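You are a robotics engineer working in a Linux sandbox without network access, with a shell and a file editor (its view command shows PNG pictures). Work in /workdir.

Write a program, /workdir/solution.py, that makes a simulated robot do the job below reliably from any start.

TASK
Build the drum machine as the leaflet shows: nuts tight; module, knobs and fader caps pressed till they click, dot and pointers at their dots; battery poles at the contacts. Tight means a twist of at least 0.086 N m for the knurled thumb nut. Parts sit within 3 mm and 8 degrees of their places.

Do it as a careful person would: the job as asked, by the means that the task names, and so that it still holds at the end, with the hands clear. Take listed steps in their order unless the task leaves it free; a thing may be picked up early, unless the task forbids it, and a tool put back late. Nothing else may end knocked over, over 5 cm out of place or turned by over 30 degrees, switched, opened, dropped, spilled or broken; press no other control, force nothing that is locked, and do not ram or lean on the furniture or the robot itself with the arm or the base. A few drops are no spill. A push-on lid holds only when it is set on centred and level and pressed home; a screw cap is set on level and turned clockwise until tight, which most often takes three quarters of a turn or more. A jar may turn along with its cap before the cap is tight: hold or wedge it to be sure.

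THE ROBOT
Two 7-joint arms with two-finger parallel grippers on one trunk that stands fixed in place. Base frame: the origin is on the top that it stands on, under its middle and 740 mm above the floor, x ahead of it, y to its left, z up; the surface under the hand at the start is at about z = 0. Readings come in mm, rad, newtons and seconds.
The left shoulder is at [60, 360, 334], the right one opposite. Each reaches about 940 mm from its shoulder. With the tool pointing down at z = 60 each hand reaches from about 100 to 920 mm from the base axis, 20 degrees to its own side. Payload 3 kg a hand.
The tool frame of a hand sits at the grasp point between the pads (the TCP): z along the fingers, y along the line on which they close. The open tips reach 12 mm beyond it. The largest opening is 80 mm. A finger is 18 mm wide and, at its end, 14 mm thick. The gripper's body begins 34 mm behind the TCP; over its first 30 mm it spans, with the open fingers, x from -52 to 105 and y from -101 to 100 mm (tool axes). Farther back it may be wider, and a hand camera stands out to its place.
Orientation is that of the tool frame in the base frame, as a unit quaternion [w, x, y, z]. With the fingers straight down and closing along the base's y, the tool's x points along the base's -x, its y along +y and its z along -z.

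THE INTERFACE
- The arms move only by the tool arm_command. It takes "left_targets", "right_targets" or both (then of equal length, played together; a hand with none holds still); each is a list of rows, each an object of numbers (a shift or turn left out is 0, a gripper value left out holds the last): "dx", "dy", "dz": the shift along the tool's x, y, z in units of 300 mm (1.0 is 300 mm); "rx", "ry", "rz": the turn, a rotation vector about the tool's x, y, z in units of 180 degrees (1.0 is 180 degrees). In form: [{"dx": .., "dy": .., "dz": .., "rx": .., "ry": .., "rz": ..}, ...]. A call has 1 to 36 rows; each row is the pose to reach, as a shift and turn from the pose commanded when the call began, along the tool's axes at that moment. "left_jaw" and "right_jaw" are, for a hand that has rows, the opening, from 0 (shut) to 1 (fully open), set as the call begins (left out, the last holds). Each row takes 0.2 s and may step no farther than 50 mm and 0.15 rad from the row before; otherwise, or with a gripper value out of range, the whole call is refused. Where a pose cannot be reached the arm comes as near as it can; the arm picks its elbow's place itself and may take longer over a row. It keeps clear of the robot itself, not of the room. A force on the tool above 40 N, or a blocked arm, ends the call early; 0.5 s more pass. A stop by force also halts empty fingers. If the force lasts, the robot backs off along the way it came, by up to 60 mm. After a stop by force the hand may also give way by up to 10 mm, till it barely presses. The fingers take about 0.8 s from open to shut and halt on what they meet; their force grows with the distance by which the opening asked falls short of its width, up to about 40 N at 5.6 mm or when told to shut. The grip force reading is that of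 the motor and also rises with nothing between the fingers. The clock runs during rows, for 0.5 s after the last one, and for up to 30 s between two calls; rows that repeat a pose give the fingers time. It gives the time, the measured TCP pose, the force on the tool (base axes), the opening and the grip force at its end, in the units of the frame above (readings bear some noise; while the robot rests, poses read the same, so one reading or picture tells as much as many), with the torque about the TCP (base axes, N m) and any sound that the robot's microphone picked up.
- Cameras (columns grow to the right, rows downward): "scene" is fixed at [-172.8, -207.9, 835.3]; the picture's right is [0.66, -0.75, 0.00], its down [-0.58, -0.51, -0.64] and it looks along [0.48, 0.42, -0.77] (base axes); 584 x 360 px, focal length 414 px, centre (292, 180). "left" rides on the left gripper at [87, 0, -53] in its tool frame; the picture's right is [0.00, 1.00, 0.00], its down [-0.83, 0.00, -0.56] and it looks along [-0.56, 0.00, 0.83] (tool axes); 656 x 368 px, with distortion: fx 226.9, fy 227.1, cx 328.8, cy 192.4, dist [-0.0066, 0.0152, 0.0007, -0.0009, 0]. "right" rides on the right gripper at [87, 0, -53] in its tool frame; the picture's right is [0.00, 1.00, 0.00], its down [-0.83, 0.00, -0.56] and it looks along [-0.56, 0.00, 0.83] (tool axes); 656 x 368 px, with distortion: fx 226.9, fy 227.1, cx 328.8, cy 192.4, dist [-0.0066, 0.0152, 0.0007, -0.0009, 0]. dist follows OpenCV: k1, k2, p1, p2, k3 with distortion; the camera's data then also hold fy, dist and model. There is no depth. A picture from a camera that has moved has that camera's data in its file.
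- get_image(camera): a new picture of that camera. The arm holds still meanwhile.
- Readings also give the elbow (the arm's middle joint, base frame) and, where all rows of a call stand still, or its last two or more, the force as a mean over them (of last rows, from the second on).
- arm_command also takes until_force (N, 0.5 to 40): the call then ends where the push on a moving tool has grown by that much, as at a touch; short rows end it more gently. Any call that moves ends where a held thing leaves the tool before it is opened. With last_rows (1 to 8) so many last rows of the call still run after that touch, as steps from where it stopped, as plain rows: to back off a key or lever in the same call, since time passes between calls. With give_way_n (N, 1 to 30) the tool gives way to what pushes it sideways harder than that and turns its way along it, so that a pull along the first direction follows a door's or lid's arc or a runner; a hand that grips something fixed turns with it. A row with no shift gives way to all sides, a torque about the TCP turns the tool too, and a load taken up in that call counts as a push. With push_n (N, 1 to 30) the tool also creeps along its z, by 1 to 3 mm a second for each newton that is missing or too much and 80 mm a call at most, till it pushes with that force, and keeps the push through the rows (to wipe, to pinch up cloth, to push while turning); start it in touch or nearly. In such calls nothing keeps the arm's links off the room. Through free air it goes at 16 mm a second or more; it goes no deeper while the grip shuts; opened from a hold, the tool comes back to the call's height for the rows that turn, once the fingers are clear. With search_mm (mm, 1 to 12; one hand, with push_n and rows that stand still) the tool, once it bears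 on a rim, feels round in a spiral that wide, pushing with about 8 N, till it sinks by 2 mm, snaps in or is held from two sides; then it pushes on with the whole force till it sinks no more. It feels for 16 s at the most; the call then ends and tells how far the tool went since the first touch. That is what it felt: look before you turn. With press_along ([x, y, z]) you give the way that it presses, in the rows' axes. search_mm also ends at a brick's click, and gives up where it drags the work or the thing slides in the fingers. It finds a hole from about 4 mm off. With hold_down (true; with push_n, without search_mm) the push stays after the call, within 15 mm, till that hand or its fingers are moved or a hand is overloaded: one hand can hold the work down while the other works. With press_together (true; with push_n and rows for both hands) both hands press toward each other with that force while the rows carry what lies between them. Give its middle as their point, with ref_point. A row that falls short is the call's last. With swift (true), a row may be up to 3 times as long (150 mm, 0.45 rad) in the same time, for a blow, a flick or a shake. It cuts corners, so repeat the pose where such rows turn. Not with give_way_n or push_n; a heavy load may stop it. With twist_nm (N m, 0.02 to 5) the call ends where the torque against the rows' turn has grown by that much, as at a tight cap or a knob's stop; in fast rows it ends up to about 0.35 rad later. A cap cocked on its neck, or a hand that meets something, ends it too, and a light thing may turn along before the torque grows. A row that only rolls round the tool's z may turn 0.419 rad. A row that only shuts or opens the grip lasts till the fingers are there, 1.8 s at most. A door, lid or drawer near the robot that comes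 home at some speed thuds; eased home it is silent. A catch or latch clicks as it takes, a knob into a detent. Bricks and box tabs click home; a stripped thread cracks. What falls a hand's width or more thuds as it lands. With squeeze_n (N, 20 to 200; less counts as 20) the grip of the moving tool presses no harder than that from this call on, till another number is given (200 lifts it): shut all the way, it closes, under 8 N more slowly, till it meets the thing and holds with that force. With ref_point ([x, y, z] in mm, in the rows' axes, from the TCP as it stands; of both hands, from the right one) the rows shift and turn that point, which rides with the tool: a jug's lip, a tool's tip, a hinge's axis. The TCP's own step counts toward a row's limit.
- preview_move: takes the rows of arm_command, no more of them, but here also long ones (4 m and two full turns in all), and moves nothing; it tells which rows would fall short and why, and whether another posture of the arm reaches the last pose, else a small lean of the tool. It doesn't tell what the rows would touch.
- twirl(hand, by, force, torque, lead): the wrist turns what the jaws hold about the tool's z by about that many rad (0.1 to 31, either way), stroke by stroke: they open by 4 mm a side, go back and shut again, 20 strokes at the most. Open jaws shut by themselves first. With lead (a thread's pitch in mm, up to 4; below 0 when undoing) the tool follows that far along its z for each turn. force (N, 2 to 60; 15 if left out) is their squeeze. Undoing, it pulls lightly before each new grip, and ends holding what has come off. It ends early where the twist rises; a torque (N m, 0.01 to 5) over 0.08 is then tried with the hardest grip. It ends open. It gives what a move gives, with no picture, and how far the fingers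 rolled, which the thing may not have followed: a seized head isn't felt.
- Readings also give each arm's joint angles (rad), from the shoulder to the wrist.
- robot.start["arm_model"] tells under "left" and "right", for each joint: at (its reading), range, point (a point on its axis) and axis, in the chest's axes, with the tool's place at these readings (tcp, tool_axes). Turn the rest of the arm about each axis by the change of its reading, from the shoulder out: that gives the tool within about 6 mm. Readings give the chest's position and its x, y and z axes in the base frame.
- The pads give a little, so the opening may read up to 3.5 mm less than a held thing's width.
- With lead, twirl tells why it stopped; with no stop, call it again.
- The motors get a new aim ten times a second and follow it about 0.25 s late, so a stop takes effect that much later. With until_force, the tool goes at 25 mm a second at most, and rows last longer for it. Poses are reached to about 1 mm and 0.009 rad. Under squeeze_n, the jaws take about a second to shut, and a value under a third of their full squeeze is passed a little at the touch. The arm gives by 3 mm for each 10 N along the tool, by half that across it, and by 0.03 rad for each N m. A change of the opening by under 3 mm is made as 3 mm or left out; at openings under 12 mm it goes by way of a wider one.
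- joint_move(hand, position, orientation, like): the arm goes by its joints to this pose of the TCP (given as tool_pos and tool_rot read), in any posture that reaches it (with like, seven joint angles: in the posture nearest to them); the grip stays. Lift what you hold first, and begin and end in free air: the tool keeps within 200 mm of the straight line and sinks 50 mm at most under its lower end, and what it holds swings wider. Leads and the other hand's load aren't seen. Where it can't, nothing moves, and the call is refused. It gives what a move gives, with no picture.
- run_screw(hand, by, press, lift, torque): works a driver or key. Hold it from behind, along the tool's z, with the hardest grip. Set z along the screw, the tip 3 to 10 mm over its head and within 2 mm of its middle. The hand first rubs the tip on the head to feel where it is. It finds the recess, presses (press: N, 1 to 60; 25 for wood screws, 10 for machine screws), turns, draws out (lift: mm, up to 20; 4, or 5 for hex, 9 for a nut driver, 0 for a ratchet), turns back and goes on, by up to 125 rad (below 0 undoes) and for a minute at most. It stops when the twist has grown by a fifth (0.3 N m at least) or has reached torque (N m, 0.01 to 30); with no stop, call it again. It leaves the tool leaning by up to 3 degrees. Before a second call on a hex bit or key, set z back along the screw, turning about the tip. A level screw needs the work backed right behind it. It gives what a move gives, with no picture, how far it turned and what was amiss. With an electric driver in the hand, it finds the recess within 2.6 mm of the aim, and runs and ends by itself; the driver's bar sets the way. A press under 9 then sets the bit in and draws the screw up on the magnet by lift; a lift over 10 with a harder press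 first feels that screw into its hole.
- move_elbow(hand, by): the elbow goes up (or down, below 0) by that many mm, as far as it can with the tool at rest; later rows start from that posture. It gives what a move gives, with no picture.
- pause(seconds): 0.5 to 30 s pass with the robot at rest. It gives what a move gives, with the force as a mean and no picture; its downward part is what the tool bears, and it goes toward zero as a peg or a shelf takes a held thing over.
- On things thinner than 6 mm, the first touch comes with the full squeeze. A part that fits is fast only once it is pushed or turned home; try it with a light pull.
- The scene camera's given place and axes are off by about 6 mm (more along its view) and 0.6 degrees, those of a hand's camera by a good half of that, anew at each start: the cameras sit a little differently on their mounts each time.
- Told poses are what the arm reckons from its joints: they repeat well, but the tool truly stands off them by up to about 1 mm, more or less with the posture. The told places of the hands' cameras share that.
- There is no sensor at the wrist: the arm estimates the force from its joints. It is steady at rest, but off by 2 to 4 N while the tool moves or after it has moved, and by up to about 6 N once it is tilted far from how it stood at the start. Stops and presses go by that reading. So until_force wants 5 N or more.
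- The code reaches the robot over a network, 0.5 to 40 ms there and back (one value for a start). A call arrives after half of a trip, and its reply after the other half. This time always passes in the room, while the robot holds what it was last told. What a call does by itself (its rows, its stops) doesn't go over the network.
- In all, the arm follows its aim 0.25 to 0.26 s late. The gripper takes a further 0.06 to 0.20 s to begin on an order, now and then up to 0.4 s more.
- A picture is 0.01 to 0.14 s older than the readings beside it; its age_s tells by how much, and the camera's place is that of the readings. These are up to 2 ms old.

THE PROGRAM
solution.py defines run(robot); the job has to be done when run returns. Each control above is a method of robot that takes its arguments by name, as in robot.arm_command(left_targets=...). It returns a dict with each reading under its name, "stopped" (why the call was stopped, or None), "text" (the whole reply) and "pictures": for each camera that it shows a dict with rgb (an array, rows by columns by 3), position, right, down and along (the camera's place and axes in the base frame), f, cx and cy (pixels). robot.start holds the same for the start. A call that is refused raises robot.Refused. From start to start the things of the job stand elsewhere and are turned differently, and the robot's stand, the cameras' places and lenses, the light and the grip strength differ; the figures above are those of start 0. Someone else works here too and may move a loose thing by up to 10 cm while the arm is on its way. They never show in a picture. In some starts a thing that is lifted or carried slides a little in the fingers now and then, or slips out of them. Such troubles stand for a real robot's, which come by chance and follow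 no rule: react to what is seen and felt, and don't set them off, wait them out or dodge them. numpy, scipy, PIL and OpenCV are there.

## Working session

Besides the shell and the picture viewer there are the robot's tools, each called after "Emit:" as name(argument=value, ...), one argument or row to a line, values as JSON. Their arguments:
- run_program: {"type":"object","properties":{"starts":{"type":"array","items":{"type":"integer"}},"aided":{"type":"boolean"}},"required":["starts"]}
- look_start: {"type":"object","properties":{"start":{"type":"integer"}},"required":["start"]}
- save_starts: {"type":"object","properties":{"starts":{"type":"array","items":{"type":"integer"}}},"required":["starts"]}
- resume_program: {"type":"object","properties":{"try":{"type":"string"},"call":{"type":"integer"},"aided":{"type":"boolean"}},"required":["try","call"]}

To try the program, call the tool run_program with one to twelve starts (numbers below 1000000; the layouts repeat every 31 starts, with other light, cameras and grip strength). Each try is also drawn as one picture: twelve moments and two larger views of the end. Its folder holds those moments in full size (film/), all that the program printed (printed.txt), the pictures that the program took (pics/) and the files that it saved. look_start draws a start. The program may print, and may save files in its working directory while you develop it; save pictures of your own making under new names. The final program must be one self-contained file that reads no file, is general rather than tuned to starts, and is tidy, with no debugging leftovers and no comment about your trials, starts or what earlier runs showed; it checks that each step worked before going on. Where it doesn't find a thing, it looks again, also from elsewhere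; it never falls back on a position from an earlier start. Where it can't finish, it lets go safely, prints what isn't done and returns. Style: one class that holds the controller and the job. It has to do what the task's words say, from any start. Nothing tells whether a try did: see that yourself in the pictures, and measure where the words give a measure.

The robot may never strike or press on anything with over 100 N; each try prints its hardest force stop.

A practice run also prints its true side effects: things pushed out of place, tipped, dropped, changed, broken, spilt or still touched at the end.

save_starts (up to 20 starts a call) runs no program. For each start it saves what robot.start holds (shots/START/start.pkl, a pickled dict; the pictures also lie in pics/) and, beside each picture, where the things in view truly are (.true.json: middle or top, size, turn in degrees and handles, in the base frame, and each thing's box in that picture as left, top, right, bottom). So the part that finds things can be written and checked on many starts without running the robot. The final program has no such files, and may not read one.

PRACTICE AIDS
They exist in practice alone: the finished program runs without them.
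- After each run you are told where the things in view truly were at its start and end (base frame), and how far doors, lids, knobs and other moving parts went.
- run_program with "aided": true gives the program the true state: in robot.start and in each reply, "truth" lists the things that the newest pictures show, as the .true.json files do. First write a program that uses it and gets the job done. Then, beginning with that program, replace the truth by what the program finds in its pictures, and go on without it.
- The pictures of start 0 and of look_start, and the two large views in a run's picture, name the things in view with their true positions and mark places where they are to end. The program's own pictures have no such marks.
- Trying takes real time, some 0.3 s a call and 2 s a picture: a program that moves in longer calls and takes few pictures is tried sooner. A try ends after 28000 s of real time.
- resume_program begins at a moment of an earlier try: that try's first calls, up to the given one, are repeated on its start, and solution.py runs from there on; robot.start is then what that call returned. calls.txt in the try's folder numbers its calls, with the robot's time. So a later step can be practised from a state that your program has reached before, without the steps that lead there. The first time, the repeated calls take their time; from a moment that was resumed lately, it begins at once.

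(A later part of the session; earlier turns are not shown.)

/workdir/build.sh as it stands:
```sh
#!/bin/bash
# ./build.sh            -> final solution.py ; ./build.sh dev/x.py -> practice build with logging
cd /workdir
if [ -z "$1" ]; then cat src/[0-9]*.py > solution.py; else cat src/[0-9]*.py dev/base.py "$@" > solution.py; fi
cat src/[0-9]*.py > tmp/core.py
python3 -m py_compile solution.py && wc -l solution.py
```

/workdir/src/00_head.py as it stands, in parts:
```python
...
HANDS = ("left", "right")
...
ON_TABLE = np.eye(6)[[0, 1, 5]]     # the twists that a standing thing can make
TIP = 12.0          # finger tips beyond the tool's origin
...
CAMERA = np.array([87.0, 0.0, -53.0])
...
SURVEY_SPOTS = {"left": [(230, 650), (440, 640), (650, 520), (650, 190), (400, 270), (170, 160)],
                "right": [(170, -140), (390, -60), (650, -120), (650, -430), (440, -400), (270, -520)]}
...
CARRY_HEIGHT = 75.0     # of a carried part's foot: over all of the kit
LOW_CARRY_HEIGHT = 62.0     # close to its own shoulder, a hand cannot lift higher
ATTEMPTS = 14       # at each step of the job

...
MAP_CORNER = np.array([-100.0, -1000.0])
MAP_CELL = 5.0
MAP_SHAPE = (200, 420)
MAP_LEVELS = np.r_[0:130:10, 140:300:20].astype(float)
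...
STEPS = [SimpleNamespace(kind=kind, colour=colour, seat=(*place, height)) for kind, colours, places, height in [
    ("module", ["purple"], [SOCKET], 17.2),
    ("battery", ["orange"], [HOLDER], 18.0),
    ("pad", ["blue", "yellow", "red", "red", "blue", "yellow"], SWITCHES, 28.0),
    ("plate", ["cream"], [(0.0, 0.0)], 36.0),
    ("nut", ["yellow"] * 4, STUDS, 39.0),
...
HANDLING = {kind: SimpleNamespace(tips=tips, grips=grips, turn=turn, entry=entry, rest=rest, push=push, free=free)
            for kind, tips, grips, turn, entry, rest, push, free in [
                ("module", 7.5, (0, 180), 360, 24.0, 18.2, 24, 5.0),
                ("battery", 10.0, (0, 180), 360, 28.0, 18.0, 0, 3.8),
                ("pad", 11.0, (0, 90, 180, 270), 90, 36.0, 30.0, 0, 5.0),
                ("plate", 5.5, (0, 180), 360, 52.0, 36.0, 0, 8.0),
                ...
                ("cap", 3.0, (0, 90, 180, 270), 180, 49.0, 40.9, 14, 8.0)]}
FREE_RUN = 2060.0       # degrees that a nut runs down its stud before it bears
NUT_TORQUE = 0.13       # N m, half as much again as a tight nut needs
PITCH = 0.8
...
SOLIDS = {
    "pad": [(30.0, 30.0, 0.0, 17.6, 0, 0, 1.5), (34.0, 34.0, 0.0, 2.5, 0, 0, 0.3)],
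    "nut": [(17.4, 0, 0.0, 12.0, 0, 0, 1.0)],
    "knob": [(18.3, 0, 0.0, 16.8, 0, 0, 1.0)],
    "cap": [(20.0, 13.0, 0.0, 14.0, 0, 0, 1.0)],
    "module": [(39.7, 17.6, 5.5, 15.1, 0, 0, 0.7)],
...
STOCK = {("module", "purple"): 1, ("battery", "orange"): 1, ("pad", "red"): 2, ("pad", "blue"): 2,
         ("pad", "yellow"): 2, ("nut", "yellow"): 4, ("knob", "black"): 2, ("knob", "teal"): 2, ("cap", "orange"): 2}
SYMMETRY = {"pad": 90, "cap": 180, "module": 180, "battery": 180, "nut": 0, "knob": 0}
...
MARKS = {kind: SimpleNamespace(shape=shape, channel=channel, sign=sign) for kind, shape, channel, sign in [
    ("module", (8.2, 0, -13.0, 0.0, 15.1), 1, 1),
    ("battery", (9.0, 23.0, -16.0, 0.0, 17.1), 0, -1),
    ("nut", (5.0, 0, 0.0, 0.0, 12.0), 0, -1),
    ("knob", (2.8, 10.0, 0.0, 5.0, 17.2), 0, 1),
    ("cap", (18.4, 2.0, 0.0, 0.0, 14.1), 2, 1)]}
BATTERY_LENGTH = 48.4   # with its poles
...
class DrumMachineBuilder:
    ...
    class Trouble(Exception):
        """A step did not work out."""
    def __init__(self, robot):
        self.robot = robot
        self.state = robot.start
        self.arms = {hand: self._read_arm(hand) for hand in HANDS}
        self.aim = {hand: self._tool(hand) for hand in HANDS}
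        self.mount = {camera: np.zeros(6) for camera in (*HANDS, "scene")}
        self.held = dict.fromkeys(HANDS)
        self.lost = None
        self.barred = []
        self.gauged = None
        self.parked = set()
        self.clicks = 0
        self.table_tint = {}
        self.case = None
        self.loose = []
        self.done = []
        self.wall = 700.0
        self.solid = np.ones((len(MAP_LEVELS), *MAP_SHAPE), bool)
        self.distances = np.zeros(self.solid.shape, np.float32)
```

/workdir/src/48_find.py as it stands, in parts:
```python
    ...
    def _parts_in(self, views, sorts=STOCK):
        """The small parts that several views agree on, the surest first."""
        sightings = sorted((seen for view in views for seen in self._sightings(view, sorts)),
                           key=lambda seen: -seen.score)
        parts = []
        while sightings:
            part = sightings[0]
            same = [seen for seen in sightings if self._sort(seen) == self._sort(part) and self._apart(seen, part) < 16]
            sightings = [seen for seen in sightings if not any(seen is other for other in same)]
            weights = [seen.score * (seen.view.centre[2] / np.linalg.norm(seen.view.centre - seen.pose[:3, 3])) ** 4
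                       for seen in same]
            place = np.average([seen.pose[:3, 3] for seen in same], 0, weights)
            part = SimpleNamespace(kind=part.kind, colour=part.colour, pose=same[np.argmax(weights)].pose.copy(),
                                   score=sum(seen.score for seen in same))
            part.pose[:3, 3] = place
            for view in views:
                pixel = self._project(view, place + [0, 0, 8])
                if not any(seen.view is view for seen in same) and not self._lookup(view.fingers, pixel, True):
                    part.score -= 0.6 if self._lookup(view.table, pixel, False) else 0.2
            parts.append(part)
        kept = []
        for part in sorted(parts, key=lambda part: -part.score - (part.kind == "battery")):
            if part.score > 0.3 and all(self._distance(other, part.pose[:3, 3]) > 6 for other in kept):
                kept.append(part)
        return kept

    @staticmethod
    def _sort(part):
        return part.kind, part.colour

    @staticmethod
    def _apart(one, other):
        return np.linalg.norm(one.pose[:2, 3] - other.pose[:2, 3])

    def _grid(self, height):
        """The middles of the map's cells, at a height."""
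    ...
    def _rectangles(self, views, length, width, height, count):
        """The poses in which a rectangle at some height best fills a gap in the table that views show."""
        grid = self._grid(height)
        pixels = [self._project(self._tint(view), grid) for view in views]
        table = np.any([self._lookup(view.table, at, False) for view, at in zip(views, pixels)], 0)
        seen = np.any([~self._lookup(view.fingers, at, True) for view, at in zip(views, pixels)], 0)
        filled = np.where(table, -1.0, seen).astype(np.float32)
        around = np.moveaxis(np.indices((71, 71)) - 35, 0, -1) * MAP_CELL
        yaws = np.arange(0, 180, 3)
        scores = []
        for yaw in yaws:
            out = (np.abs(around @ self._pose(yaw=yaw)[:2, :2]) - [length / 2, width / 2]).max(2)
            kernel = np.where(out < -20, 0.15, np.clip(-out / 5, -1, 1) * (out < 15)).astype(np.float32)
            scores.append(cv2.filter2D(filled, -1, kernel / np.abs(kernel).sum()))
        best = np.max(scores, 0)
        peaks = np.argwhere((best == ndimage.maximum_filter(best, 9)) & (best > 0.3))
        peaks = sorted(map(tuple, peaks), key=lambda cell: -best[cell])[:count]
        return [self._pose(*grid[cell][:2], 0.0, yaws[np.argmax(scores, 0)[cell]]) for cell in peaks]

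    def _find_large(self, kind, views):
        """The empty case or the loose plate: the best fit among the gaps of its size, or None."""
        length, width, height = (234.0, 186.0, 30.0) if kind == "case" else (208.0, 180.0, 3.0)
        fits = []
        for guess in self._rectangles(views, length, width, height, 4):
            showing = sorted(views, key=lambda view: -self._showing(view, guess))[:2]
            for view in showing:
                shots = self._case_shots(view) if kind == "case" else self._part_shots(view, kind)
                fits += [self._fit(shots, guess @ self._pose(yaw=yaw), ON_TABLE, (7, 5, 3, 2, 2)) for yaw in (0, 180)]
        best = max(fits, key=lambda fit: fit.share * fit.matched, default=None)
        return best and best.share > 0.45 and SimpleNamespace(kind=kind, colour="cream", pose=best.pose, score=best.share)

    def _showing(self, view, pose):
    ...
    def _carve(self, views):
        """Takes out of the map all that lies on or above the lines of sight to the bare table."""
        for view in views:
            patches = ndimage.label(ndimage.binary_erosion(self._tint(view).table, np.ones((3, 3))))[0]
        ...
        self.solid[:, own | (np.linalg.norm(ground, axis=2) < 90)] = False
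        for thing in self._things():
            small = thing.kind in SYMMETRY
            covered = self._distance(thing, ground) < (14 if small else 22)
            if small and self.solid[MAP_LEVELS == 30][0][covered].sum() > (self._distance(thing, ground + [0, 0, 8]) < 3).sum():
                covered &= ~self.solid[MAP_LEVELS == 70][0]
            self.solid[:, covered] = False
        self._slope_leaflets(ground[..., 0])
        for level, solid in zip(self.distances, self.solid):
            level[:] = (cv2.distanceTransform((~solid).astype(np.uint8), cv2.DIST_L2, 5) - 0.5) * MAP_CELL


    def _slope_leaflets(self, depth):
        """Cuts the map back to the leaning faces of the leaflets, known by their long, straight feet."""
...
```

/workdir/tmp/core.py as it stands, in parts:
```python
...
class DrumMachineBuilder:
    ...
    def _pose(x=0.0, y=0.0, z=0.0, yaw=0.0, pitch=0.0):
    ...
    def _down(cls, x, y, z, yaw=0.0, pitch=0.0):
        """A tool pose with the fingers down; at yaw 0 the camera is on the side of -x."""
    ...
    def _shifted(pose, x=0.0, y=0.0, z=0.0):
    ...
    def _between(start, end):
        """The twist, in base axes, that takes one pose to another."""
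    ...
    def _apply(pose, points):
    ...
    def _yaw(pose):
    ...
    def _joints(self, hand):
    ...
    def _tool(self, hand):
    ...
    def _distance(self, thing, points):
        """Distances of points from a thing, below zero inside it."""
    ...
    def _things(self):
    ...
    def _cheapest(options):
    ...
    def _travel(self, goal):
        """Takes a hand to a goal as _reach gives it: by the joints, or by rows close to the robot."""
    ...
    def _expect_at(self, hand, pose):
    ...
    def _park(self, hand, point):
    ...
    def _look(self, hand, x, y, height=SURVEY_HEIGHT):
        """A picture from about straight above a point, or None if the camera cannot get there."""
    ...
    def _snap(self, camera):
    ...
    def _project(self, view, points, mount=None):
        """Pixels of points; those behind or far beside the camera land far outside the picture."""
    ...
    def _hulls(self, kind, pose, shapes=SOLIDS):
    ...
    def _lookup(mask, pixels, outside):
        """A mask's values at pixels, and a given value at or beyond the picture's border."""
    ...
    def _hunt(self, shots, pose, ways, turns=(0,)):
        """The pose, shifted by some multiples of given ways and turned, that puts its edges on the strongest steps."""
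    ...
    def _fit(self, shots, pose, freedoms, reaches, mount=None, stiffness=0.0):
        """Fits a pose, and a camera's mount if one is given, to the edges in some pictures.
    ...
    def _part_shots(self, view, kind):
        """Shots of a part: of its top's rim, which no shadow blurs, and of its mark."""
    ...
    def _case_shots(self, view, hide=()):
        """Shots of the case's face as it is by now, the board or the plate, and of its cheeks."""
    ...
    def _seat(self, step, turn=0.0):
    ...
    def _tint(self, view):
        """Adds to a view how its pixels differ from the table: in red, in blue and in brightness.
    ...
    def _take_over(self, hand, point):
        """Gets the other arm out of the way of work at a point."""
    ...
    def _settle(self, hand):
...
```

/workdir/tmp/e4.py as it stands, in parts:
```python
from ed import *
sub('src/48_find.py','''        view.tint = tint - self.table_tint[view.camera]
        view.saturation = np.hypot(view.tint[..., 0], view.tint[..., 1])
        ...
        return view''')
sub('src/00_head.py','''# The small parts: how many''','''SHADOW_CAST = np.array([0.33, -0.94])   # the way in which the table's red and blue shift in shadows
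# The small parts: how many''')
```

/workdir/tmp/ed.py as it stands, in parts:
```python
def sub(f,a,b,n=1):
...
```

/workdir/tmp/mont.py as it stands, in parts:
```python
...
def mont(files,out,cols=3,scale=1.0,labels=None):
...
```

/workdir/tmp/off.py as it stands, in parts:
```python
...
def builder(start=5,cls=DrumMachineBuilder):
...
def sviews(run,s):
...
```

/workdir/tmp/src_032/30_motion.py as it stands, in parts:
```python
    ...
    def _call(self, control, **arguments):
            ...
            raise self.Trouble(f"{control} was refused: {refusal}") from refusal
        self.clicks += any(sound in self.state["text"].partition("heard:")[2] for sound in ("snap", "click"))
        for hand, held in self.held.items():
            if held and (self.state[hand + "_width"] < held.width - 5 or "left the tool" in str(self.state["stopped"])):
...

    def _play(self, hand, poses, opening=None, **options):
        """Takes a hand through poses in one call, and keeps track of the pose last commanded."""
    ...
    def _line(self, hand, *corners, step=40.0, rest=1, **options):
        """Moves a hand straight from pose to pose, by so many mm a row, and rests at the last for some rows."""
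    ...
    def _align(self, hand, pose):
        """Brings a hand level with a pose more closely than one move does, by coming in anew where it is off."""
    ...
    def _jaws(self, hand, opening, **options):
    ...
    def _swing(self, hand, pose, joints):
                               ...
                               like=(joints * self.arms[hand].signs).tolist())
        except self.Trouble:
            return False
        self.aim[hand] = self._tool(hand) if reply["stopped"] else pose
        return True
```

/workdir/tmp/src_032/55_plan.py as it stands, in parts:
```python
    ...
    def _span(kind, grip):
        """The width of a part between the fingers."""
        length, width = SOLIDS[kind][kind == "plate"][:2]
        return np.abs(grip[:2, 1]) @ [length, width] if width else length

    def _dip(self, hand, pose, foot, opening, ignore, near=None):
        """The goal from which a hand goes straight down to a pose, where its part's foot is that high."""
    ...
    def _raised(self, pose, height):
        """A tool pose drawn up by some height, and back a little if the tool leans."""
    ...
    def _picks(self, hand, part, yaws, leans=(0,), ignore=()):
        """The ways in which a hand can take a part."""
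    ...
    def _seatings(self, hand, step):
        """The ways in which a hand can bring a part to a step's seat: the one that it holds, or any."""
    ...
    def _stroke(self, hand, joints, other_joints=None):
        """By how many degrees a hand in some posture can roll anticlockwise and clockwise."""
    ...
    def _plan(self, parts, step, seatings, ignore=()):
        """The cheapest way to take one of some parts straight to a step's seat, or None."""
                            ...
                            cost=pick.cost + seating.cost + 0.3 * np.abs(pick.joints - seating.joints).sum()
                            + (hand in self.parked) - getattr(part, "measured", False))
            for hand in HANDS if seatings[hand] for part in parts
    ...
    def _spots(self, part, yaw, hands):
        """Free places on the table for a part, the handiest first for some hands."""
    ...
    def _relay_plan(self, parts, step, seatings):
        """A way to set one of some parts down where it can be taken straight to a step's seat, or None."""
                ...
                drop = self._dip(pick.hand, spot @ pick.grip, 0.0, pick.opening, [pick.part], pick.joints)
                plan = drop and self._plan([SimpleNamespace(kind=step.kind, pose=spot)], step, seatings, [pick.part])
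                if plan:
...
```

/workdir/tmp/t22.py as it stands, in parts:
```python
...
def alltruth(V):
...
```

View /workdir/tmp/a.png

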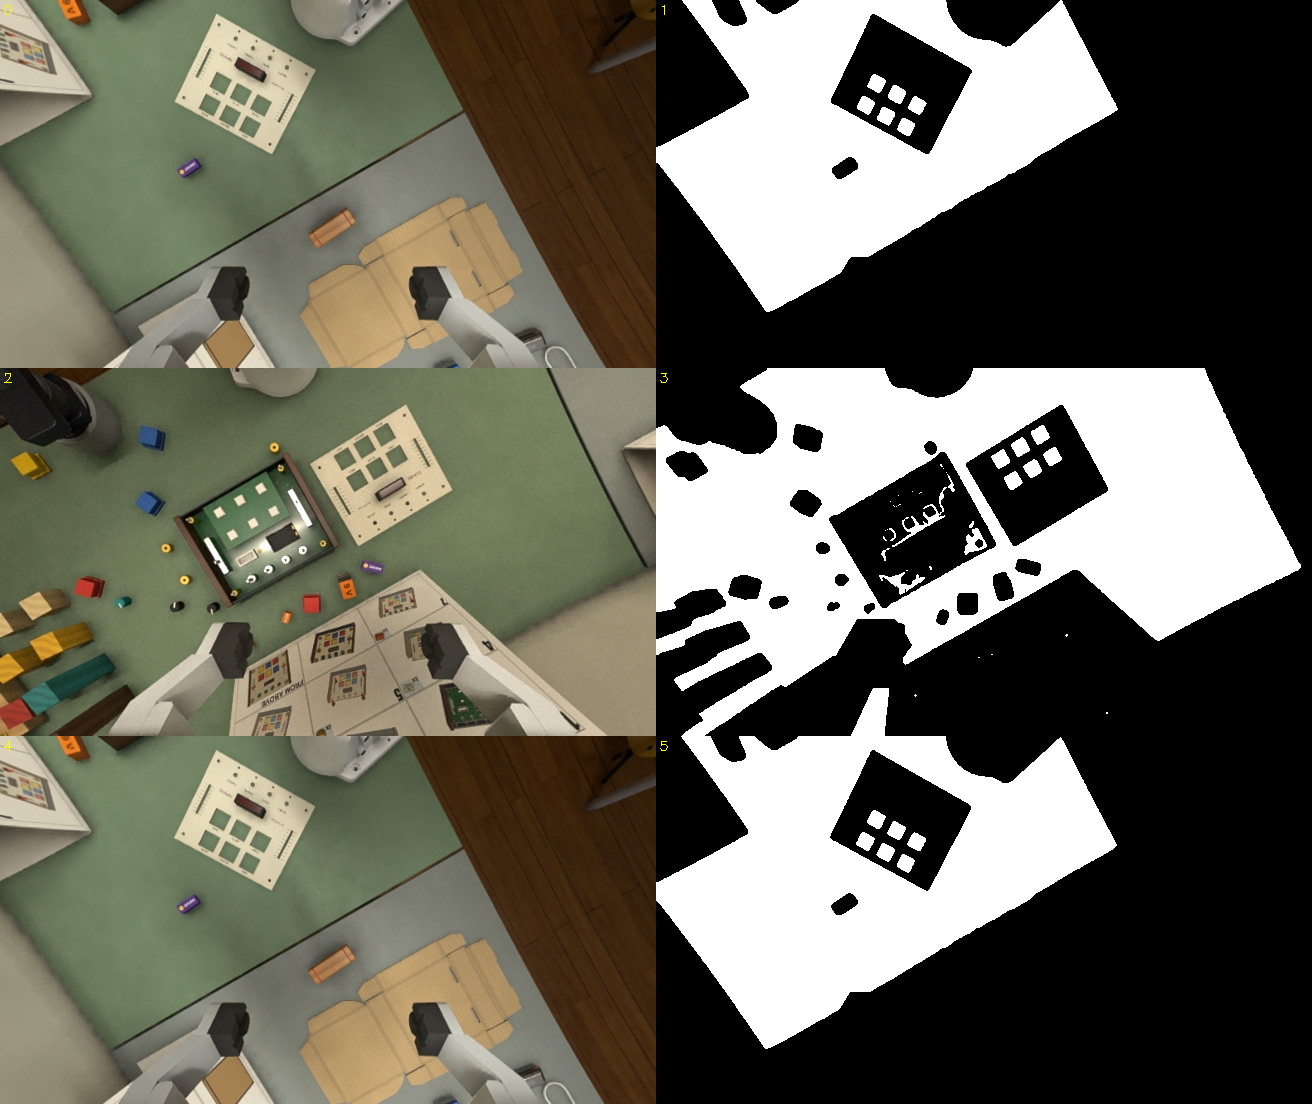

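```bash
cd /workdir/tmp && cat > t41.py <<'E'
from t22 import *
ims=[]
for run,s in [(27,1),(27,7)]:
    b=builder(s); A=sviews(run,s); V=[v for v in A if v.tag=='survey']; T=alltruth(A)
    t=[t for t in T if 'plate' in t['name']][0]; g=b._pose(*t['centre'][:2],0,t['yaw'])
    for v in V: b._tint(v)
    P=b._apply(g,[(x,y,3) for x in range(-95,96,10) for y in range(5,85,10)])
    sc=[b._lookup(v.table,b._project(v,P),False).mean() for v in V]; print(np.array(sc))
    v=V[int(np.argmax(sc))]
    ims+=[v.raw[...,::-1].copy(), np.dstack([v.table*255]*3).astype(np.uint8)]
mont(ims,'a.png',2,1)
E
python3 t41.py | cut -c1-700
```

```text
[0.05 0.   0.   0.   0.05 0.11 0.   0.   0.   0.   0.   0.  ]
[0.  0.  0.  0.  0.  0.  0.  0.1 0.  0.  0.  0. ]
```

View /workdir/tmp/a.png

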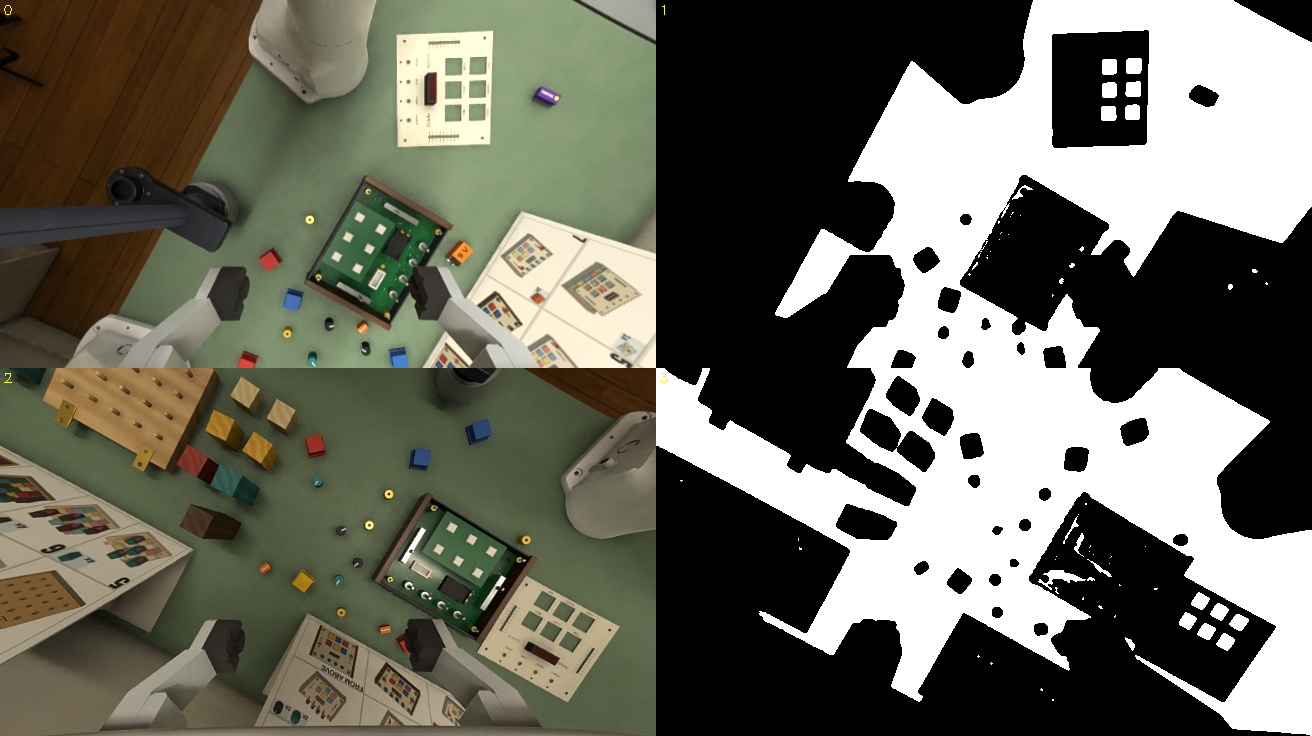

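```bash
cd /workdir/tmp && python3 - <<'E'
from ed import *
sub('src/48_find.py','''        table = np.any([self._lookup(view.table, at, False) for view, at in zip(views, pixels)], 0)
        seen = np.any([~self._lookup(view.fingers, at, True) for view, at in zip(views, pixels)], 0)
        filled = np.where(table, -1.0, seen).astype(np.float32)
''','''        table = np.sum([self._lookup(view.table, at, False) for view, at in zip(views, pixels)], 0)
        seen = np.sum([~self._lookup(view.fingers, at, True) for view, at in zip(views, pixels)], 0)
        filled = np.maximum((seen - 3 * table) / np.maximum(seen, 1), -1).astype(np.float32)
''')
E
cd .. && ./build.sh && cd tmp && cat > t42.py <<'E'
from t22 import *
for run,s in [(27,0),(27,1),(27,7),(27,8)]+[(28,s) for s in (2,3,4,5,6,9,10,11,12,13,14,15)]:
    b=builder(s); A=sviews(run,s); V=[v for v in A if v.tag=='survey']; T=alltruth(A); line=f"s{s}"
    for kind,dims in (('case',(234,186,30)),('plate',(208,180,3))):
        t=[t for t in T if kind in t['name']][0]
        G=b._rectangles(V,*dims,12); d=[np.hypot(*(g[:2,3]-t['centre'][:2])) for g in G]; k=int(np.argmin(d))
        line+=f" {kind} rank {k} d{d[k]:.0f} yaw{(b._yaw(G[k])-t['yaw']+90)%180-90:.0f}"
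    print(line)
E
python3 t42.py
```

```text
1604 solution.py
s0 case rank 0 d6 yaw0 plate rank 0 d10 yaw1
s1 case rank 0 d0 yaw0 plate rank 3 d7 yaw1
s7 case rank 0 d2 yaw-2 plate rank 0 d2 yaw-1
s8 case rank 0 d2 yaw1 plate rank 0 d3 yaw0
s2 case rank 0 d0 yaw0 plate rank 0 d5 yaw-1
s3 case rank 0 d4 yaw0 plate rank 0 d2 yaw1
s4 case rank 0 d2 yaw1 plate rank 0 d1 yaw1
s5 case rank 0 d1 yaw0 plate rank 0 d1 yaw-1
s6 case rank 0 d1 yaw-1 plate rank 0 d4 yaw-1
s9 case rank 0 d3 yaw1 plate rank 0 d7 yaw-1
s10 case rank 0 d5 yaw0 plate rank 0 d4 yaw0
s11 case rank 0 d3 yaw-2 plate rank 0 d3 yaw0
s12 case rank 1 d3 yaw-1 plate rank 0 d5 yaw0
s13 case rank 0 d3 yaw0 plate rank 0 d3 yaw0
s14 case rank 0 d1 yaw0 plate rank 0 d2 yaw-1
s15 case rank 0 d3 yaw0 plate rank 0 d1 yaw0
```

```bash
cd /workdir/tmp && python3 - <<'E'
from ed import *
sub('src/48_find.py','self._rectangles(views, length, width, height, 4)','self._rectangles(views, length, width, height, 6)')
sub('src/48_find.py','''        return best and best.share > 0.45 and SimpleNamespace(kind=kind, colour="cream", pose=best.pose, score=best.share)
''','''        return self._thing(kind, "cream", best.pose, best.share) if best and best.share > 0.55 else None
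''')
sub('src/48_find.py','''            part = SimpleNamespace(kind=part.kind, colour=part.colour, pose=same[np.argmax(weights)].pose.copy(),
                                   score=sum(seen.score for seen in same))
''','''            part = self._thing(*self._sort(part), same[np.argmax(weights)].pose.copy(), sum(seen.score for seen in same))
''')
sub('src/48_find.py','''    @staticmethod
    def _sort(part):''','''    @staticmethod
    def _thing(kind, colour, pose, score=1.0):
        """A thing of the kit. doubts counts the close looks that did not bear it out."""
        return SimpleNamespace(kind=kind, colour=colour, pose=pose, score=score, measured=False, doubts=0)

    @staticmethod
    def _sort(part):''')
sub('src/48_find.py','''        for thing in self._things():
            small = thing.kind in SYMMETRY
            covered = self._distance(thing, ground) < (14 if small else 22)
            if small and self.solid[MAP_LEVELS == 30][0][covered].sum() > (self._distance(thing, ground + [0, 0, 8]) < 3).sum():
                covered &= ~self.solid[MAP_LEVELS == 70][0]
            self.solid[:, covered] = False
        self._slope_leaflets(ground[..., 0])
        for level, solid in zip(self.distances, self.solid):
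            level[:] = (cv2.distanceTransform((~solid).astype(np.uint8), cv2.DIST_L2, 5) - 0.5) * MAP_CELL

''','''        self._unmap(self._things())
        self._slope_leaflets(ground[..., 0])
        self._unmap([])

    def _unmap(self, things):
        """Takes things of the kit out of the map, and works out the distances to what is left in it."""
        ground = self._grid(0.0)
        for thing in things:
            small = thing.kind in SYMMETRY
            covered = self._distance(thing, ground) < (14 if small else 22)
            footprint = self._distance(thing, ground + [0, 0, 8]) < 3
            if small and self.solid[MAP_LEVELS == 30][0][covered].sum() > footprint.sum():
                covered &= ~self.solid[MAP_LEVELS == 70][0]
            self.solid[:, covered] = False
        for level, solid in zip(self.distances, self.solid):
            level[:] = (cv2.distanceTransform((~solid).astype(np.uint8), cv2.DIST_L2, 5) - 0.5) * MAP_CELL

    def _mapped(self, part):
        """The height of what the map holds at a part's place."""
        row, column = np.clip(np.round((part.pose[:2, 3] - MAP_CORNER) / MAP_CELL).astype(int), 0, np.array(MAP_SHAPE) - 1)
        return MAP_LEVELS[self.solid[:, row, column]].max(initial=0)
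''')
sub('src/30_motion.py','''        except self.Trouble:
            return False
''','''        except self.Trouble:
            if self.lost:
                raise
            return False
''')
sub('src/30_motion.py','''        self.clicks += any(sound in self.state["text"].partition("heard:")[2] for sound in ("snap", "click"))
''','''        self.clicked |= any(sound in self.state["text"].partition("heard:")[2] for sound in ("snap", "click"))
''')
sub('src/00_head.py','''        self.clicks = 0
''','''        self.clicked = False
        self.placed = False
        self.run = 0.0
        self.misgivings = 0
''')
sub('src/00_head.py','("pad", 11.0, (0, 90, 180, 270), 90, 36.0, 30.0, 0, 5.0)','("pad", 11.0, (0, 90, 180, 270), 90, 36.0, 32.5, 0, 5.0)')
sub('src/00_head.py','FREE_RUN = 2060.0       # degrees that a nut runs down its stud before it bears','FREE_RUN = 2400.0       # degrees that a nut may run down its stud before it bears')
sub('src/55_plan.py','''        length, width = SOLIDS[kind][kind == "plate"][:2]
''','''        length, width = SOLIDS[kind][kind == "plate"][:2]
        length = BATTERY_LENGTH if kind == "battery" else length
''')
sub('src/55_plan.py','getattr(part, "measured", False))','part.measured)')
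sub('src/55_plan.py','[SimpleNamespace(kind=step.kind, pose=spot)]','[self._thing(*self._sort(step), spot)]')
E
cd /workdir && cat > src/60_watch.py <<'E'

    # ------------------------------------------------------------------ keeping track

    def _of_sort(self, sort, things):
        return [thing for thing in things if self._sort(thing) == sort]

    def _missing(self, sort):
        """How many parts of a sort are not accounted for."""
        known = [part for part in self.loose if not part.doubts] + [held.thing for held in self.held.values() if held]
        return STOCK.get(sort, 1) - len(self._of_sort(sort, known + self.done))

    def _update(self, view):
        """Brings the small parts' places up to date with a picture: someone may have moved one."""
        def pixel(part):
            return self._project(view, part.pose[:3, 3] + [0, 0, 8])

        def plain(part):
            steep = np.linalg.norm(view.centre - part.pose[:3, 3]) < 2 * view.centre[2]
            return part.kind != "plate" and steep and not self._lookup(view.fingers, pixel(part), True)

        seen = list(filter(plain, self._parts_in([view])))
        for part in list(filter(plain, self.loose)):
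            same = [other for other in self._of_sort(self._sort(part), seen) if self._apart(other, part) < 16]
            if same and self._apart(same[0], part) > 6:
                part.pose, part.measured = self._alike(part.kind, same[0].pose, part.pose), False
            elif not same and self._lookup(view.table, pixel(part), False):
                self._forget(part)
        for part in seen:
            sort = self._sort(part)
            wanted = len(self._of_sort(sort, self.done)) < STOCK[sort] and self._missing(sort) >= 0
            new = all(self._distance(other, part.pose[:3, 3]) > 6 for other in self.loose)
            if wanted and new and part.score > 0.6 and self._mapped(part) < 40:
                self.loose.append(part)
                self._unmap([part])

    def _forget(self, part):
        self.loose = [other for other in self.loose if other is not part]

    def _alike(self, kind, pose, like):
        """Of the poses that are all one for a kind of part, the one turned most like another."""
        turn = SYMMETRY[kind] or 1e-3
        return pose @ self._pose(yaw=turn * np.round((self._yaw(like) - self._yaw(pose)) / turn))

    def _locate(self, view, kind, pose, ways, turn=0):
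        """Fits a part to a picture: shifted along some ways by some steps, and turned within a range.

        The plate is large enough to be fitted in all six freedoms.
        """
        shots = self._part_shots(view, kind)
        if kind == "plate":
            return self._fit(shots, pose, np.eye(6), (9, 6, 3, 2), stiffness=0.5)
        turn *= kind != "nut"
        pose = self._hunt(shots, pose, ways, np.arange(-turn / 2, turn / 2 + 1, 4))
        freedoms = [(*way, 0, 0, 0) for way, _ in ways] + [(0, 0, 0, *30 * pose[:3, 2])] * bool(turn)
        fit = self._fit(shots, pose, freedoms, (2, 1.5), stiffness=0.3)
        if kind in MARKS and kind != "battery":
            fine = self._fit(shots[1:], fit.pose, freedoms, (1.5, 1.5), stiffness=3.0)
            fit.pose, fit.share = fine.pose, min(fit.share + 0.2, fine.share)
        return fit

    def _measure(self, view, part):
        """Finds just how a part lies on the table."""
        ways = [(way, np.arange(-10, 11)) for way in np.eye(3)[:2]]
        fit = self._locate(view, part.kind, part.pose, ways, HANDLING[part.kind].turn)
        if fit.share < SURE:
            part.doubts += 1
            if part.kind == "plate":
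                self._forget(part)
            raise self.Trouble(f"the {part.colour} {part.kind} is not as it was seen")
        part.pose, part.measured, part.doubts = fit.pose, True, 0

    def _on_seat(self, view, step):
        """The pose of a step's part if a picture shows it on its seat or a little above it, else None."""
        ways = [(np.eye(3)[2], np.arange(-2, 7, 0.5)), (view.tool[:3, 1], np.arange(-2, 2.5, 0.5))]
        fit = self._locate(view, step.kind, self._seat(step), ways, 360 if step.kind == "knob" else 24)
        return fit.pose if fit.share > SURE else None

    def _track_case(self, view, hide=()):
        """Finds just how the case stands, for the hand that took a picture over it; tells whether it is there.

        A little height and tilt are let in as well: they take up the arm's own errors in this posture.
        """
        shots = self._case_shots(view, hide)
        level = self._pose(*self.case.pose[:2, 3], 0.0, self._yaw(self.case.pose))
        fit = self._fit(shots, level, ON_TABLE, (7, 4, 2, 2))
        if fit.share < SURE:
            self._find_case(view.camera)
            return False
        self.case.pose = self._fit(shots[:1], fit.pose, np.diag([1, 1, 0.75, 0.2, 0.2, 1]), (2, 2), stiffness=2.0).pose
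        return True

    def _find_case(self, hand):
        """Looks for the case from high above, near its last place."""
        x, y = self.case.pose[:2, 3]
        for dx, dy in ((0, 0), (80, -80), (80, 80)):
            view = self._look(hand, x + dx, y + dy)
            case = view and self._find_large("case", [view])
            if case:
                self.case.pose = case.pose
                return
        raise self.Trouble("the case is not to be seen")

    def _search(self, sort, first=()):
        """Looks for a missing part of some sort: from some spots first, then all over the table."""
        hands = sorted(HANDS, key=self.parked.__contains__)
        for hand, *spot in [*first, *((hand, *spot) for hand in hands for spot in SURVEY_SPOTS[hand])]:
            self._take_over(hand, np.array(spot))
            view = self._look(hand, *spot)
            if view and sort[0] == "plate":
                self.loose += filter(None, [self._find_large("plate", [view])])
            elif view:
                self._update(view)
            if self._missing(sort) <= 0:
                return
E
cat > src/65_handle.py <<'E'

    # ------------------------------------------------------------------ handling

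    def _view_from(self, goal):
        """Takes a hand to a goal and gives its camera's picture from there."""
        self._take_over(goal.hand, goal.pose[:3, 3])
        self._travel(goal)
        self._settle(goal.hand)
        return self._snap(goal.hand)

    def _close_by(self, hand, pose):
        """Whether a hand is about straight over a pose."""
        change = self._between(self.aim[hand], self._raised(pose, self.aim[hand][2, 3] - pose[2, 3]))
        return np.linalg.norm(change[:3]) < 20 and np.linalg.norm(change[3:]) < 12

    def _hover(self, pick):
        """Brings a hand over a part and measures it; tells whether it can be taken as planned."""
        part = pick.part
        view = self._view_from(pick)
        self._update(view)
        if not any(part is other for other in self.loose):
            return False
        self._measure(view, part)
        return self._close_by(pick.hand, part.pose @ pick.grip) and bool(self._picks(pick.hand, part, [pick.yaw], [pick.lean]))

    def _grasp(self, pick):
        """Shuts a hand on the part under it, and finds how that sits in the fingers."""
        hand, part = pick.hand, pick.part
        grip = part.pose @ pick.grip
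        sight = part.pose[:3, 3] - self._apply(self.aim[hand], CAMERA)
        self._line(hand, self._raised(grip, self.aim[hand][2, 3] - grip[2, 3] - 8), grip,
                   opening=pick.opening, until_force=12)
        part.measured = False
        self._expect_at(hand, grip)
        width = self._jaws(hand, 0, squeeze_n=200)
        boxy = SYMMETRY.get(part.kind) != 0
        pose = part.pose @ self._pose(yaw=pick.yaw - 90 * round(pick.yaw / 90) if boxy else 0)
        if abs(width + 0.7 - self._span(part.kind, np.linalg.inv(pose) @ grip)) > 2.5:
            raise self.Trouble(f"the fingers did not shut on the {part.kind}")
        view = self._snap(hand)
        across = view.tool[:3, 1]
        middle = self._apply(pose, [*pick.grip[:2, 3] * (part.kind == "plate"), 0.0])
        pose = self._shifted(pose, *(across * (across @ (view.tool[:3, 3] - middle))))
        ways = [(sight / np.linalg.norm(sight), np.arange(-2.5, 3, 0.5)), (across, (-0.5, 0, 0.5))]
        fit = self._locate(view, part.kind, pose, ways, 0 if boxy else 64)
        part.pose = fit.pose if fit.share > SURE else pose
        self._forget(part)
        self.held[hand] = SimpleNamespace(thing=part, pose=np.linalg.inv(view.tool) @ part.pose, width=width)

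    def _pick_up(self, pick):
        self.barred.append(pick)
        self._grasp(pick)
        self.barred.pop()
        hand = pick.hand
        self._line(hand, self._raised(self.aim[hand], pick.pose[2, 3] - self.aim[hand][2, 3]), rest=0)

    def _check_hold(self, view):
        """Follows a part that has slid down or turned in the fingers."""
        held = self.held[view.camera]
        ways = [(np.eye(3)[2], np.arange(-9, 2.5, 0.5)), (view.tool[:3, 1], (-0.5, 0, 0.5))]
        fit = self._locate(view, held.thing.kind, view.tool @ held.pose, ways, 120 * (held.thing.kind == "knob"))
        if fit.share > SURE:
            held.pose = np.linalg.inv(view.tool) @ fit.pose

    def _let_go(self, hand, free):
        """Opens the fingers by so much and draws them straight up."""
        self.held[hand] = None
        self._jaws(hand, self.state[hand + "_width"] + free)
        self._draw_up(hand)

    def _draw_up(self, hand):
        self.aim[hand] = self._tool(hand)
        height = CARRY_HEIGHT + 22 - self.aim[hand][2, 3]
        if height > 5:
            self._line(hand, self._raised(self.aim[hand], max(height, 30)), rest=2)
            self.aim[hand] = self._tool(hand)

    def _set_down(self, hand, spots):
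        """Stands what a hand holds on the table, at the first of some spots that it can reach."""
        held = self.held[hand]
        for spot in spots:
            pose = spot @ np.linalg.inv(held.pose)
            goal = self._dip(hand, pose, 0.0, held.width + 10, (), self._joints(hand))
            if goal:
                self._update(self._view_from(goal))
                if self._dip(hand, pose, 0.0, held.width + 10, ()):
                    self._line(hand, self._raised(pose, 10), until_force=12, rest=0)
                    self._expect_at(hand, self._raised(pose, 10))
                    self._line(hand, self._raised(pose, -1), step=2.5, until_force=8)
                    held.thing.pose = spot
                    self.loose.append(held.thing)
                    return self._let_go(hand, 8.0)
        raise self.Trouble(f"there is no room to set the {held.thing.kind} down")

    def _put_aside(self, hand):
        held = self.held[hand]
        yaw = self._yaw(self._tool(hand) @ held.pose)
        self._set_down(hand, (spot for turn in (0, 45, -45, 90, -90) for spot in self._spots(held.thing, yaw + turn, [hand])))

    def _in_case(self, hand):
        """The pose of what a hand holds, in the case's frame."""
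        return np.linalg.inv(self.case.pose) @ self._tool(hand) @ self.held[hand].pose

    def _insert(self, hand, step, grip):
        """Lowers the part in a hand onto its seat, feeling for the way in if it bears on a rim."""
        def sunk():
            return self.clicked and way.push or self._in_case(hand)[2, 3] < way.rest + 1.8

        way = HANDLING[step.kind]
        pose = self._seat(step) @ grip
        over = self._shifted(pose, z=way.entry + 4 - step.seat[2])
        self._line(hand, self._shifted(pose, z=self.aim[hand][2, 3] - pose[2, 3] - 2), over, until_force=12)
        self._expect_at(hand, over)
        if step.kind != "pad":
            self._align(hand, over)
        self.clicked, self.run = False, 0.0
        self._line(hand, self._shifted(self.aim[hand], z=way.rest - 0.7 - way.entry - 4), step=2.5, until_force=9)
        if not sunk() and step.kind not in ("pad", "plate"):
            self._play(hand, [self.aim[hand]] * 3, push_n=8, search_mm=3)
        if not sunk():
            raise self.Trouble(f"the {step.kind} does not go into its seat")

    def _point(self, hand):
        """Turns the knob in a hand on its shaft till it points at its dot."""
        for _ in range(3):
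            self._check_hold(self._snap(hand))
            askew = self._yaw(self._in_case(hand))
            if abs(askew) < 3:
                return
            knob = self.aim[hand] @ self.held[hand].pose
            self._line(hand, knob @ self._pose(yaw=-askew) @ np.linalg.inv(self.held[hand].pose), rest=2)
        raise self.Trouble("the knob does not turn to its dot")

    def _press(self, hand, step):
        """Presses the part in a hand till it clicks."""
        for more in (0, 3, 6):
            if not self.clicked:
                self._play(hand, [self.aim[hand]] * 10, push_n=HANDLING[step.kind].push + more)
        if not self.clicked:
            self._misgive(f"the {step.kind} does not click")

    def _roll(self, hand, place, yaw, turn, opening=None, wait=0, **options):
        """Rolls a hand at a place by a turn that ends at a yaw, after some rows' wait for the jaws."""
        count = int(np.ceil(abs(turn) / 23.5))
        rows = [self._down(*place, yaw + turn * (row / count - 1)) for row in range(1, count + 1)]
        self._play(hand, [self.aim[hand]] * wait + rows, opening, **options)
        self._expect_at(hand, rows[-1])

    def _screw(self, hand, step):
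        """Runs the nut in a hand down its stud in strokes of the wrist, and tightens it."""
        back, on = self._stroke(hand, self._joints(hand))
        end = self._yaw(self.aim[hand]) - on
        nut = self._tool(hand) @ self.held[hand].pose
        axis = (*nut[:2, 3], self._seat(step)[2, 3] + HANDLING["nut"].tips + TIP + 2)
        opening = SOLIDS["nut"][0][0] + HANDLING["nut"].free
        self.held[hand] = None
        self._jaws(hand, opening)
        self._line(hand, self._down(*axis, end + on), rest=0)
        turn = on
        while self.run < FREE_RUN:
            self._roll(hand, axis, end, -turn, 0, 2, squeeze_n=20)
            if self.state[hand + "_width"] < 10:
                raise self.Trouble("the nut is not on its stud")
            self.run += turn
            turn = np.clip(FREE_RUN - self.run, 30, back + on) if self.run < FREE_RUN else min(back + on, 150)
            self._roll(hand, axis, end + turn, turn, opening, 1)
        for _ in range(int(1500 / turn)):
            self._call("twirl", hand=hand, by=np.radians(turn), torque=NUT_TORQUE, lead=PITCH)
            self.aim[hand] = self._tool(hand)
            if "torque asked" in self.state["text"]:
                return
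            self._line(hand, self._down(*axis, end + turn), opening=opening, rest=0)
        raise self.Trouble("the nut does not get tight")
E
cat > src/70_job.py <<'E'

    # ------------------------------------------------------------------ the job

    def _fetch(self, step):
        """Takes up a part for a step, in a grip that can bring it to its seat; gives the hand."""
        sort = self._sort(step)
        for _ in range(8):
            if all(part.doubts for part in self._of_sort(sort, self.loose)):
                self._search(sort)
            parts = self._of_sort(sort, self.loose)
            if not parts:
                raise self.Trouble(f"no {step.colour} {step.kind} is to be seen")
            parts = [part for part in parts if part.doubts == min(other.doubts for other in parts)]
            seatings = {hand: self._seatings(hand, step) for hand in HANDS}
            plan = any(seatings.values()) and (self._plan(parts, step, seatings) or self._relay_plan(parts, step, seatings))
            if not plan:
                self.barred.clear()
                for part in parts:
                    part.doubts += 1
                raise self.Trouble(f"neither hand can bring the {step.kind} to its seat")
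            hand = plan.pick.hand
            if step.kind == "plate" and plan.spot is None and self.gauged != hand:
                if self._gauge(plan.seating, step):
                    self.gauged = hand
            elif self._hover(plan.pick):
                self._pick_up(plan.pick)
                if plan.spot is None:
                    return hand
                self._set_down(hand, [plan.spot])
        raise self.Trouble(f"the {step.kind} is not where it is seen")

    def _gauge(self, seating, step):
        """Measures the case with an empty hand from over a seat; gives the picture if the hand is still over it."""
        view = self._view_from(seating)
        return self._track_case(view) and self._close_by(seating.hand, self._seat(step) @ seating.grip) and view

    def _deliver(self, hand, step):
        """Brings the part in a hand over its seat; gives the tool's pose on the part as it is to sit.

        The plate hides the case from the camera, so for it the case has to be gauged beforehand.
        """
        held = self.held[hand]
        for _ in range(4):
            seating = (step.kind != "plate" or self.gauged == hand) and self._cheapest(self._seatings(hand, step))
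            if not seating:
                self._put_aside(hand)
                raise self.Trouble(f"the {step.kind} has to be taken anew")
            turn = seating.grip @ held.pose
            view = self._view_from(seating)
            self._check_hold(view)
            grip = turn @ np.linalg.inv(held.pose)
            if step.kind == "plate" or self._track_case(view, self._hulls(step.kind, view.tool @ held.pose)):
                if self._close_by(hand, self._seat(step) @ grip):
                    return grip
        raise self.Trouble(f"the {step.kind} does not come over its seat")

    def _regrip(self, step):
        """Takes hold again of a part that was left on its seat; gives the hand."""
        seating = self._cheapest(seating for hand in HANDS for seating in self._seatings(hand, step))
        view = seating and self._gauge(seating, step)
        if not view:
            self.barred.clear()
            raise self.Trouble(f"no hand comes over the {step.kind}")
        pose = self._on_seat(view, step)
        if pose is None:
            self.placed = False
            raise self.Trouble(f"the {step.kind} has left its seat")
        if step.kind == "knob" and abs(self._between(self._seat(step), pose)[5]) > 15:
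            seating.grip = np.linalg.inv(pose) @ self._shifted(self._seat(step) @ seating.grip, z=1.3)
        vars(seating).update(part=self._thing(*self._sort(step), pose),
                             opening=self._span(step.kind, seating.grip) + HANDLING[step.kind].free)
        self._grasp(seating)
        return seating.hand

    def _misgive(self, reason):
        """Has a part's last work done again; if that changes nothing, says so and leaves it be."""
        self.misgivings += 1
        if self.misgivings <= 2:
            raise self.Trouble(reason)
        print(f"Not sure: {reason}.")

    def _verify(self, hand, step):
        """Checks in a picture that a step's part sits as it should."""
        pose = self._on_seat(self._snap(hand), step)
        miss = np.full(6, np.inf) if pose is None else self._between(self._seat(step), pose)
        if np.linalg.norm(miss[:3]) > 3 or abs(miss[5]) > 8:
            self._misgive(f"the {step.kind} does not sit right")

    def _attempt(self, step):
        """Does what is left of a step."""
        way = HANDLING[step.kind]
        hand = next((hand for hand in HANDS if self.held[hand]), None)
        if self.placed:
            hand = self._regrip(step)
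            if not way.push and step.kind != "nut":
                self.placed = False
                self._draw_up(hand)
        if not self.placed:
            hand = hand or self._fetch(step)
            self._insert(hand, step, self._deliver(hand, step))
            self.placed = True
        if step.kind == "knob" and not self.clicked:
            self._point(hand)
        if way.push:
            self._press(hand, step)
        if step.kind == "nut":
            self._screw(hand, step)
        self._let_go(hand, way.free)
        self._verify(hand, step)

    def _recover(self):
        """Gets the hands up and free after some trouble, and looks for what has slipped out of them."""
        self.gauged = None
        for hand in HANDS:
            if self._tool(hand)[2, 3] < CARRY_HEIGHT and (self.placed or not self.held[hand]):
                self.aim[hand] = self._tool(hand)
                self._let_go(hand, 5.0)
            self._draw_up(hand)
        lost, self.lost = self.lost, None
        if lost and not self.placed:
            self._search(self._sort(lost.thing), [(lost.hand, *self._tool(lost.hand)[:2, 3], 300.0)])

    def _complete(self, action, *arguments):
        """Tries something till it works, and recovers in between."""
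        for attempt in range(ATTEMPTS):
            try:
                if attempt:
                    self._recover()
                return action(*arguments)
            except self.Trouble:
                if attempt == ATTEMPTS - 1:
                    raise

    def _withdraw(self):
        """Sets down what is still held and takes the hands up and away."""
        for hand in HANDS:
            if self.held[hand] and self.placed:
                self._let_go(hand, 5.0)
            self._draw_up(hand)
            if self.held[hand]:
                self._put_aside(hand)
            if self.case:
                self._park(hand, self.case.pose[:3, 3])

    def build(self):
        """Does the whole job, or as much of it as it can."""
        try:
            self._complete(self._survey)
            for step in STEPS:
                self.barred, self.placed, self.misgivings = [], False, 0
                self._complete(self._attempt, step)
                self.done.append(step)
        except self.Trouble as trouble:
            print(f"Stopped: {trouble}.")
            print("Not done:", ", ".join(f"{step.colour} {step.kind}" for step in STEPS[len(self.done):]))
        try:
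            self._withdraw()
        except self.Trouble as trouble:
            print(f"The hands could not be taken away: {trouble}.")
E
cd tmp && python3 - <<'E'
from ed import *
sub('src/00_head.py','ATTEMPTS = 14 ','SURE = 0.45         # the share of a model\'s edges that a picture has to show\nATTEMPTS = 14 ')
E
cd .. && ./build.sh
```

```text
1720 solution.py
```

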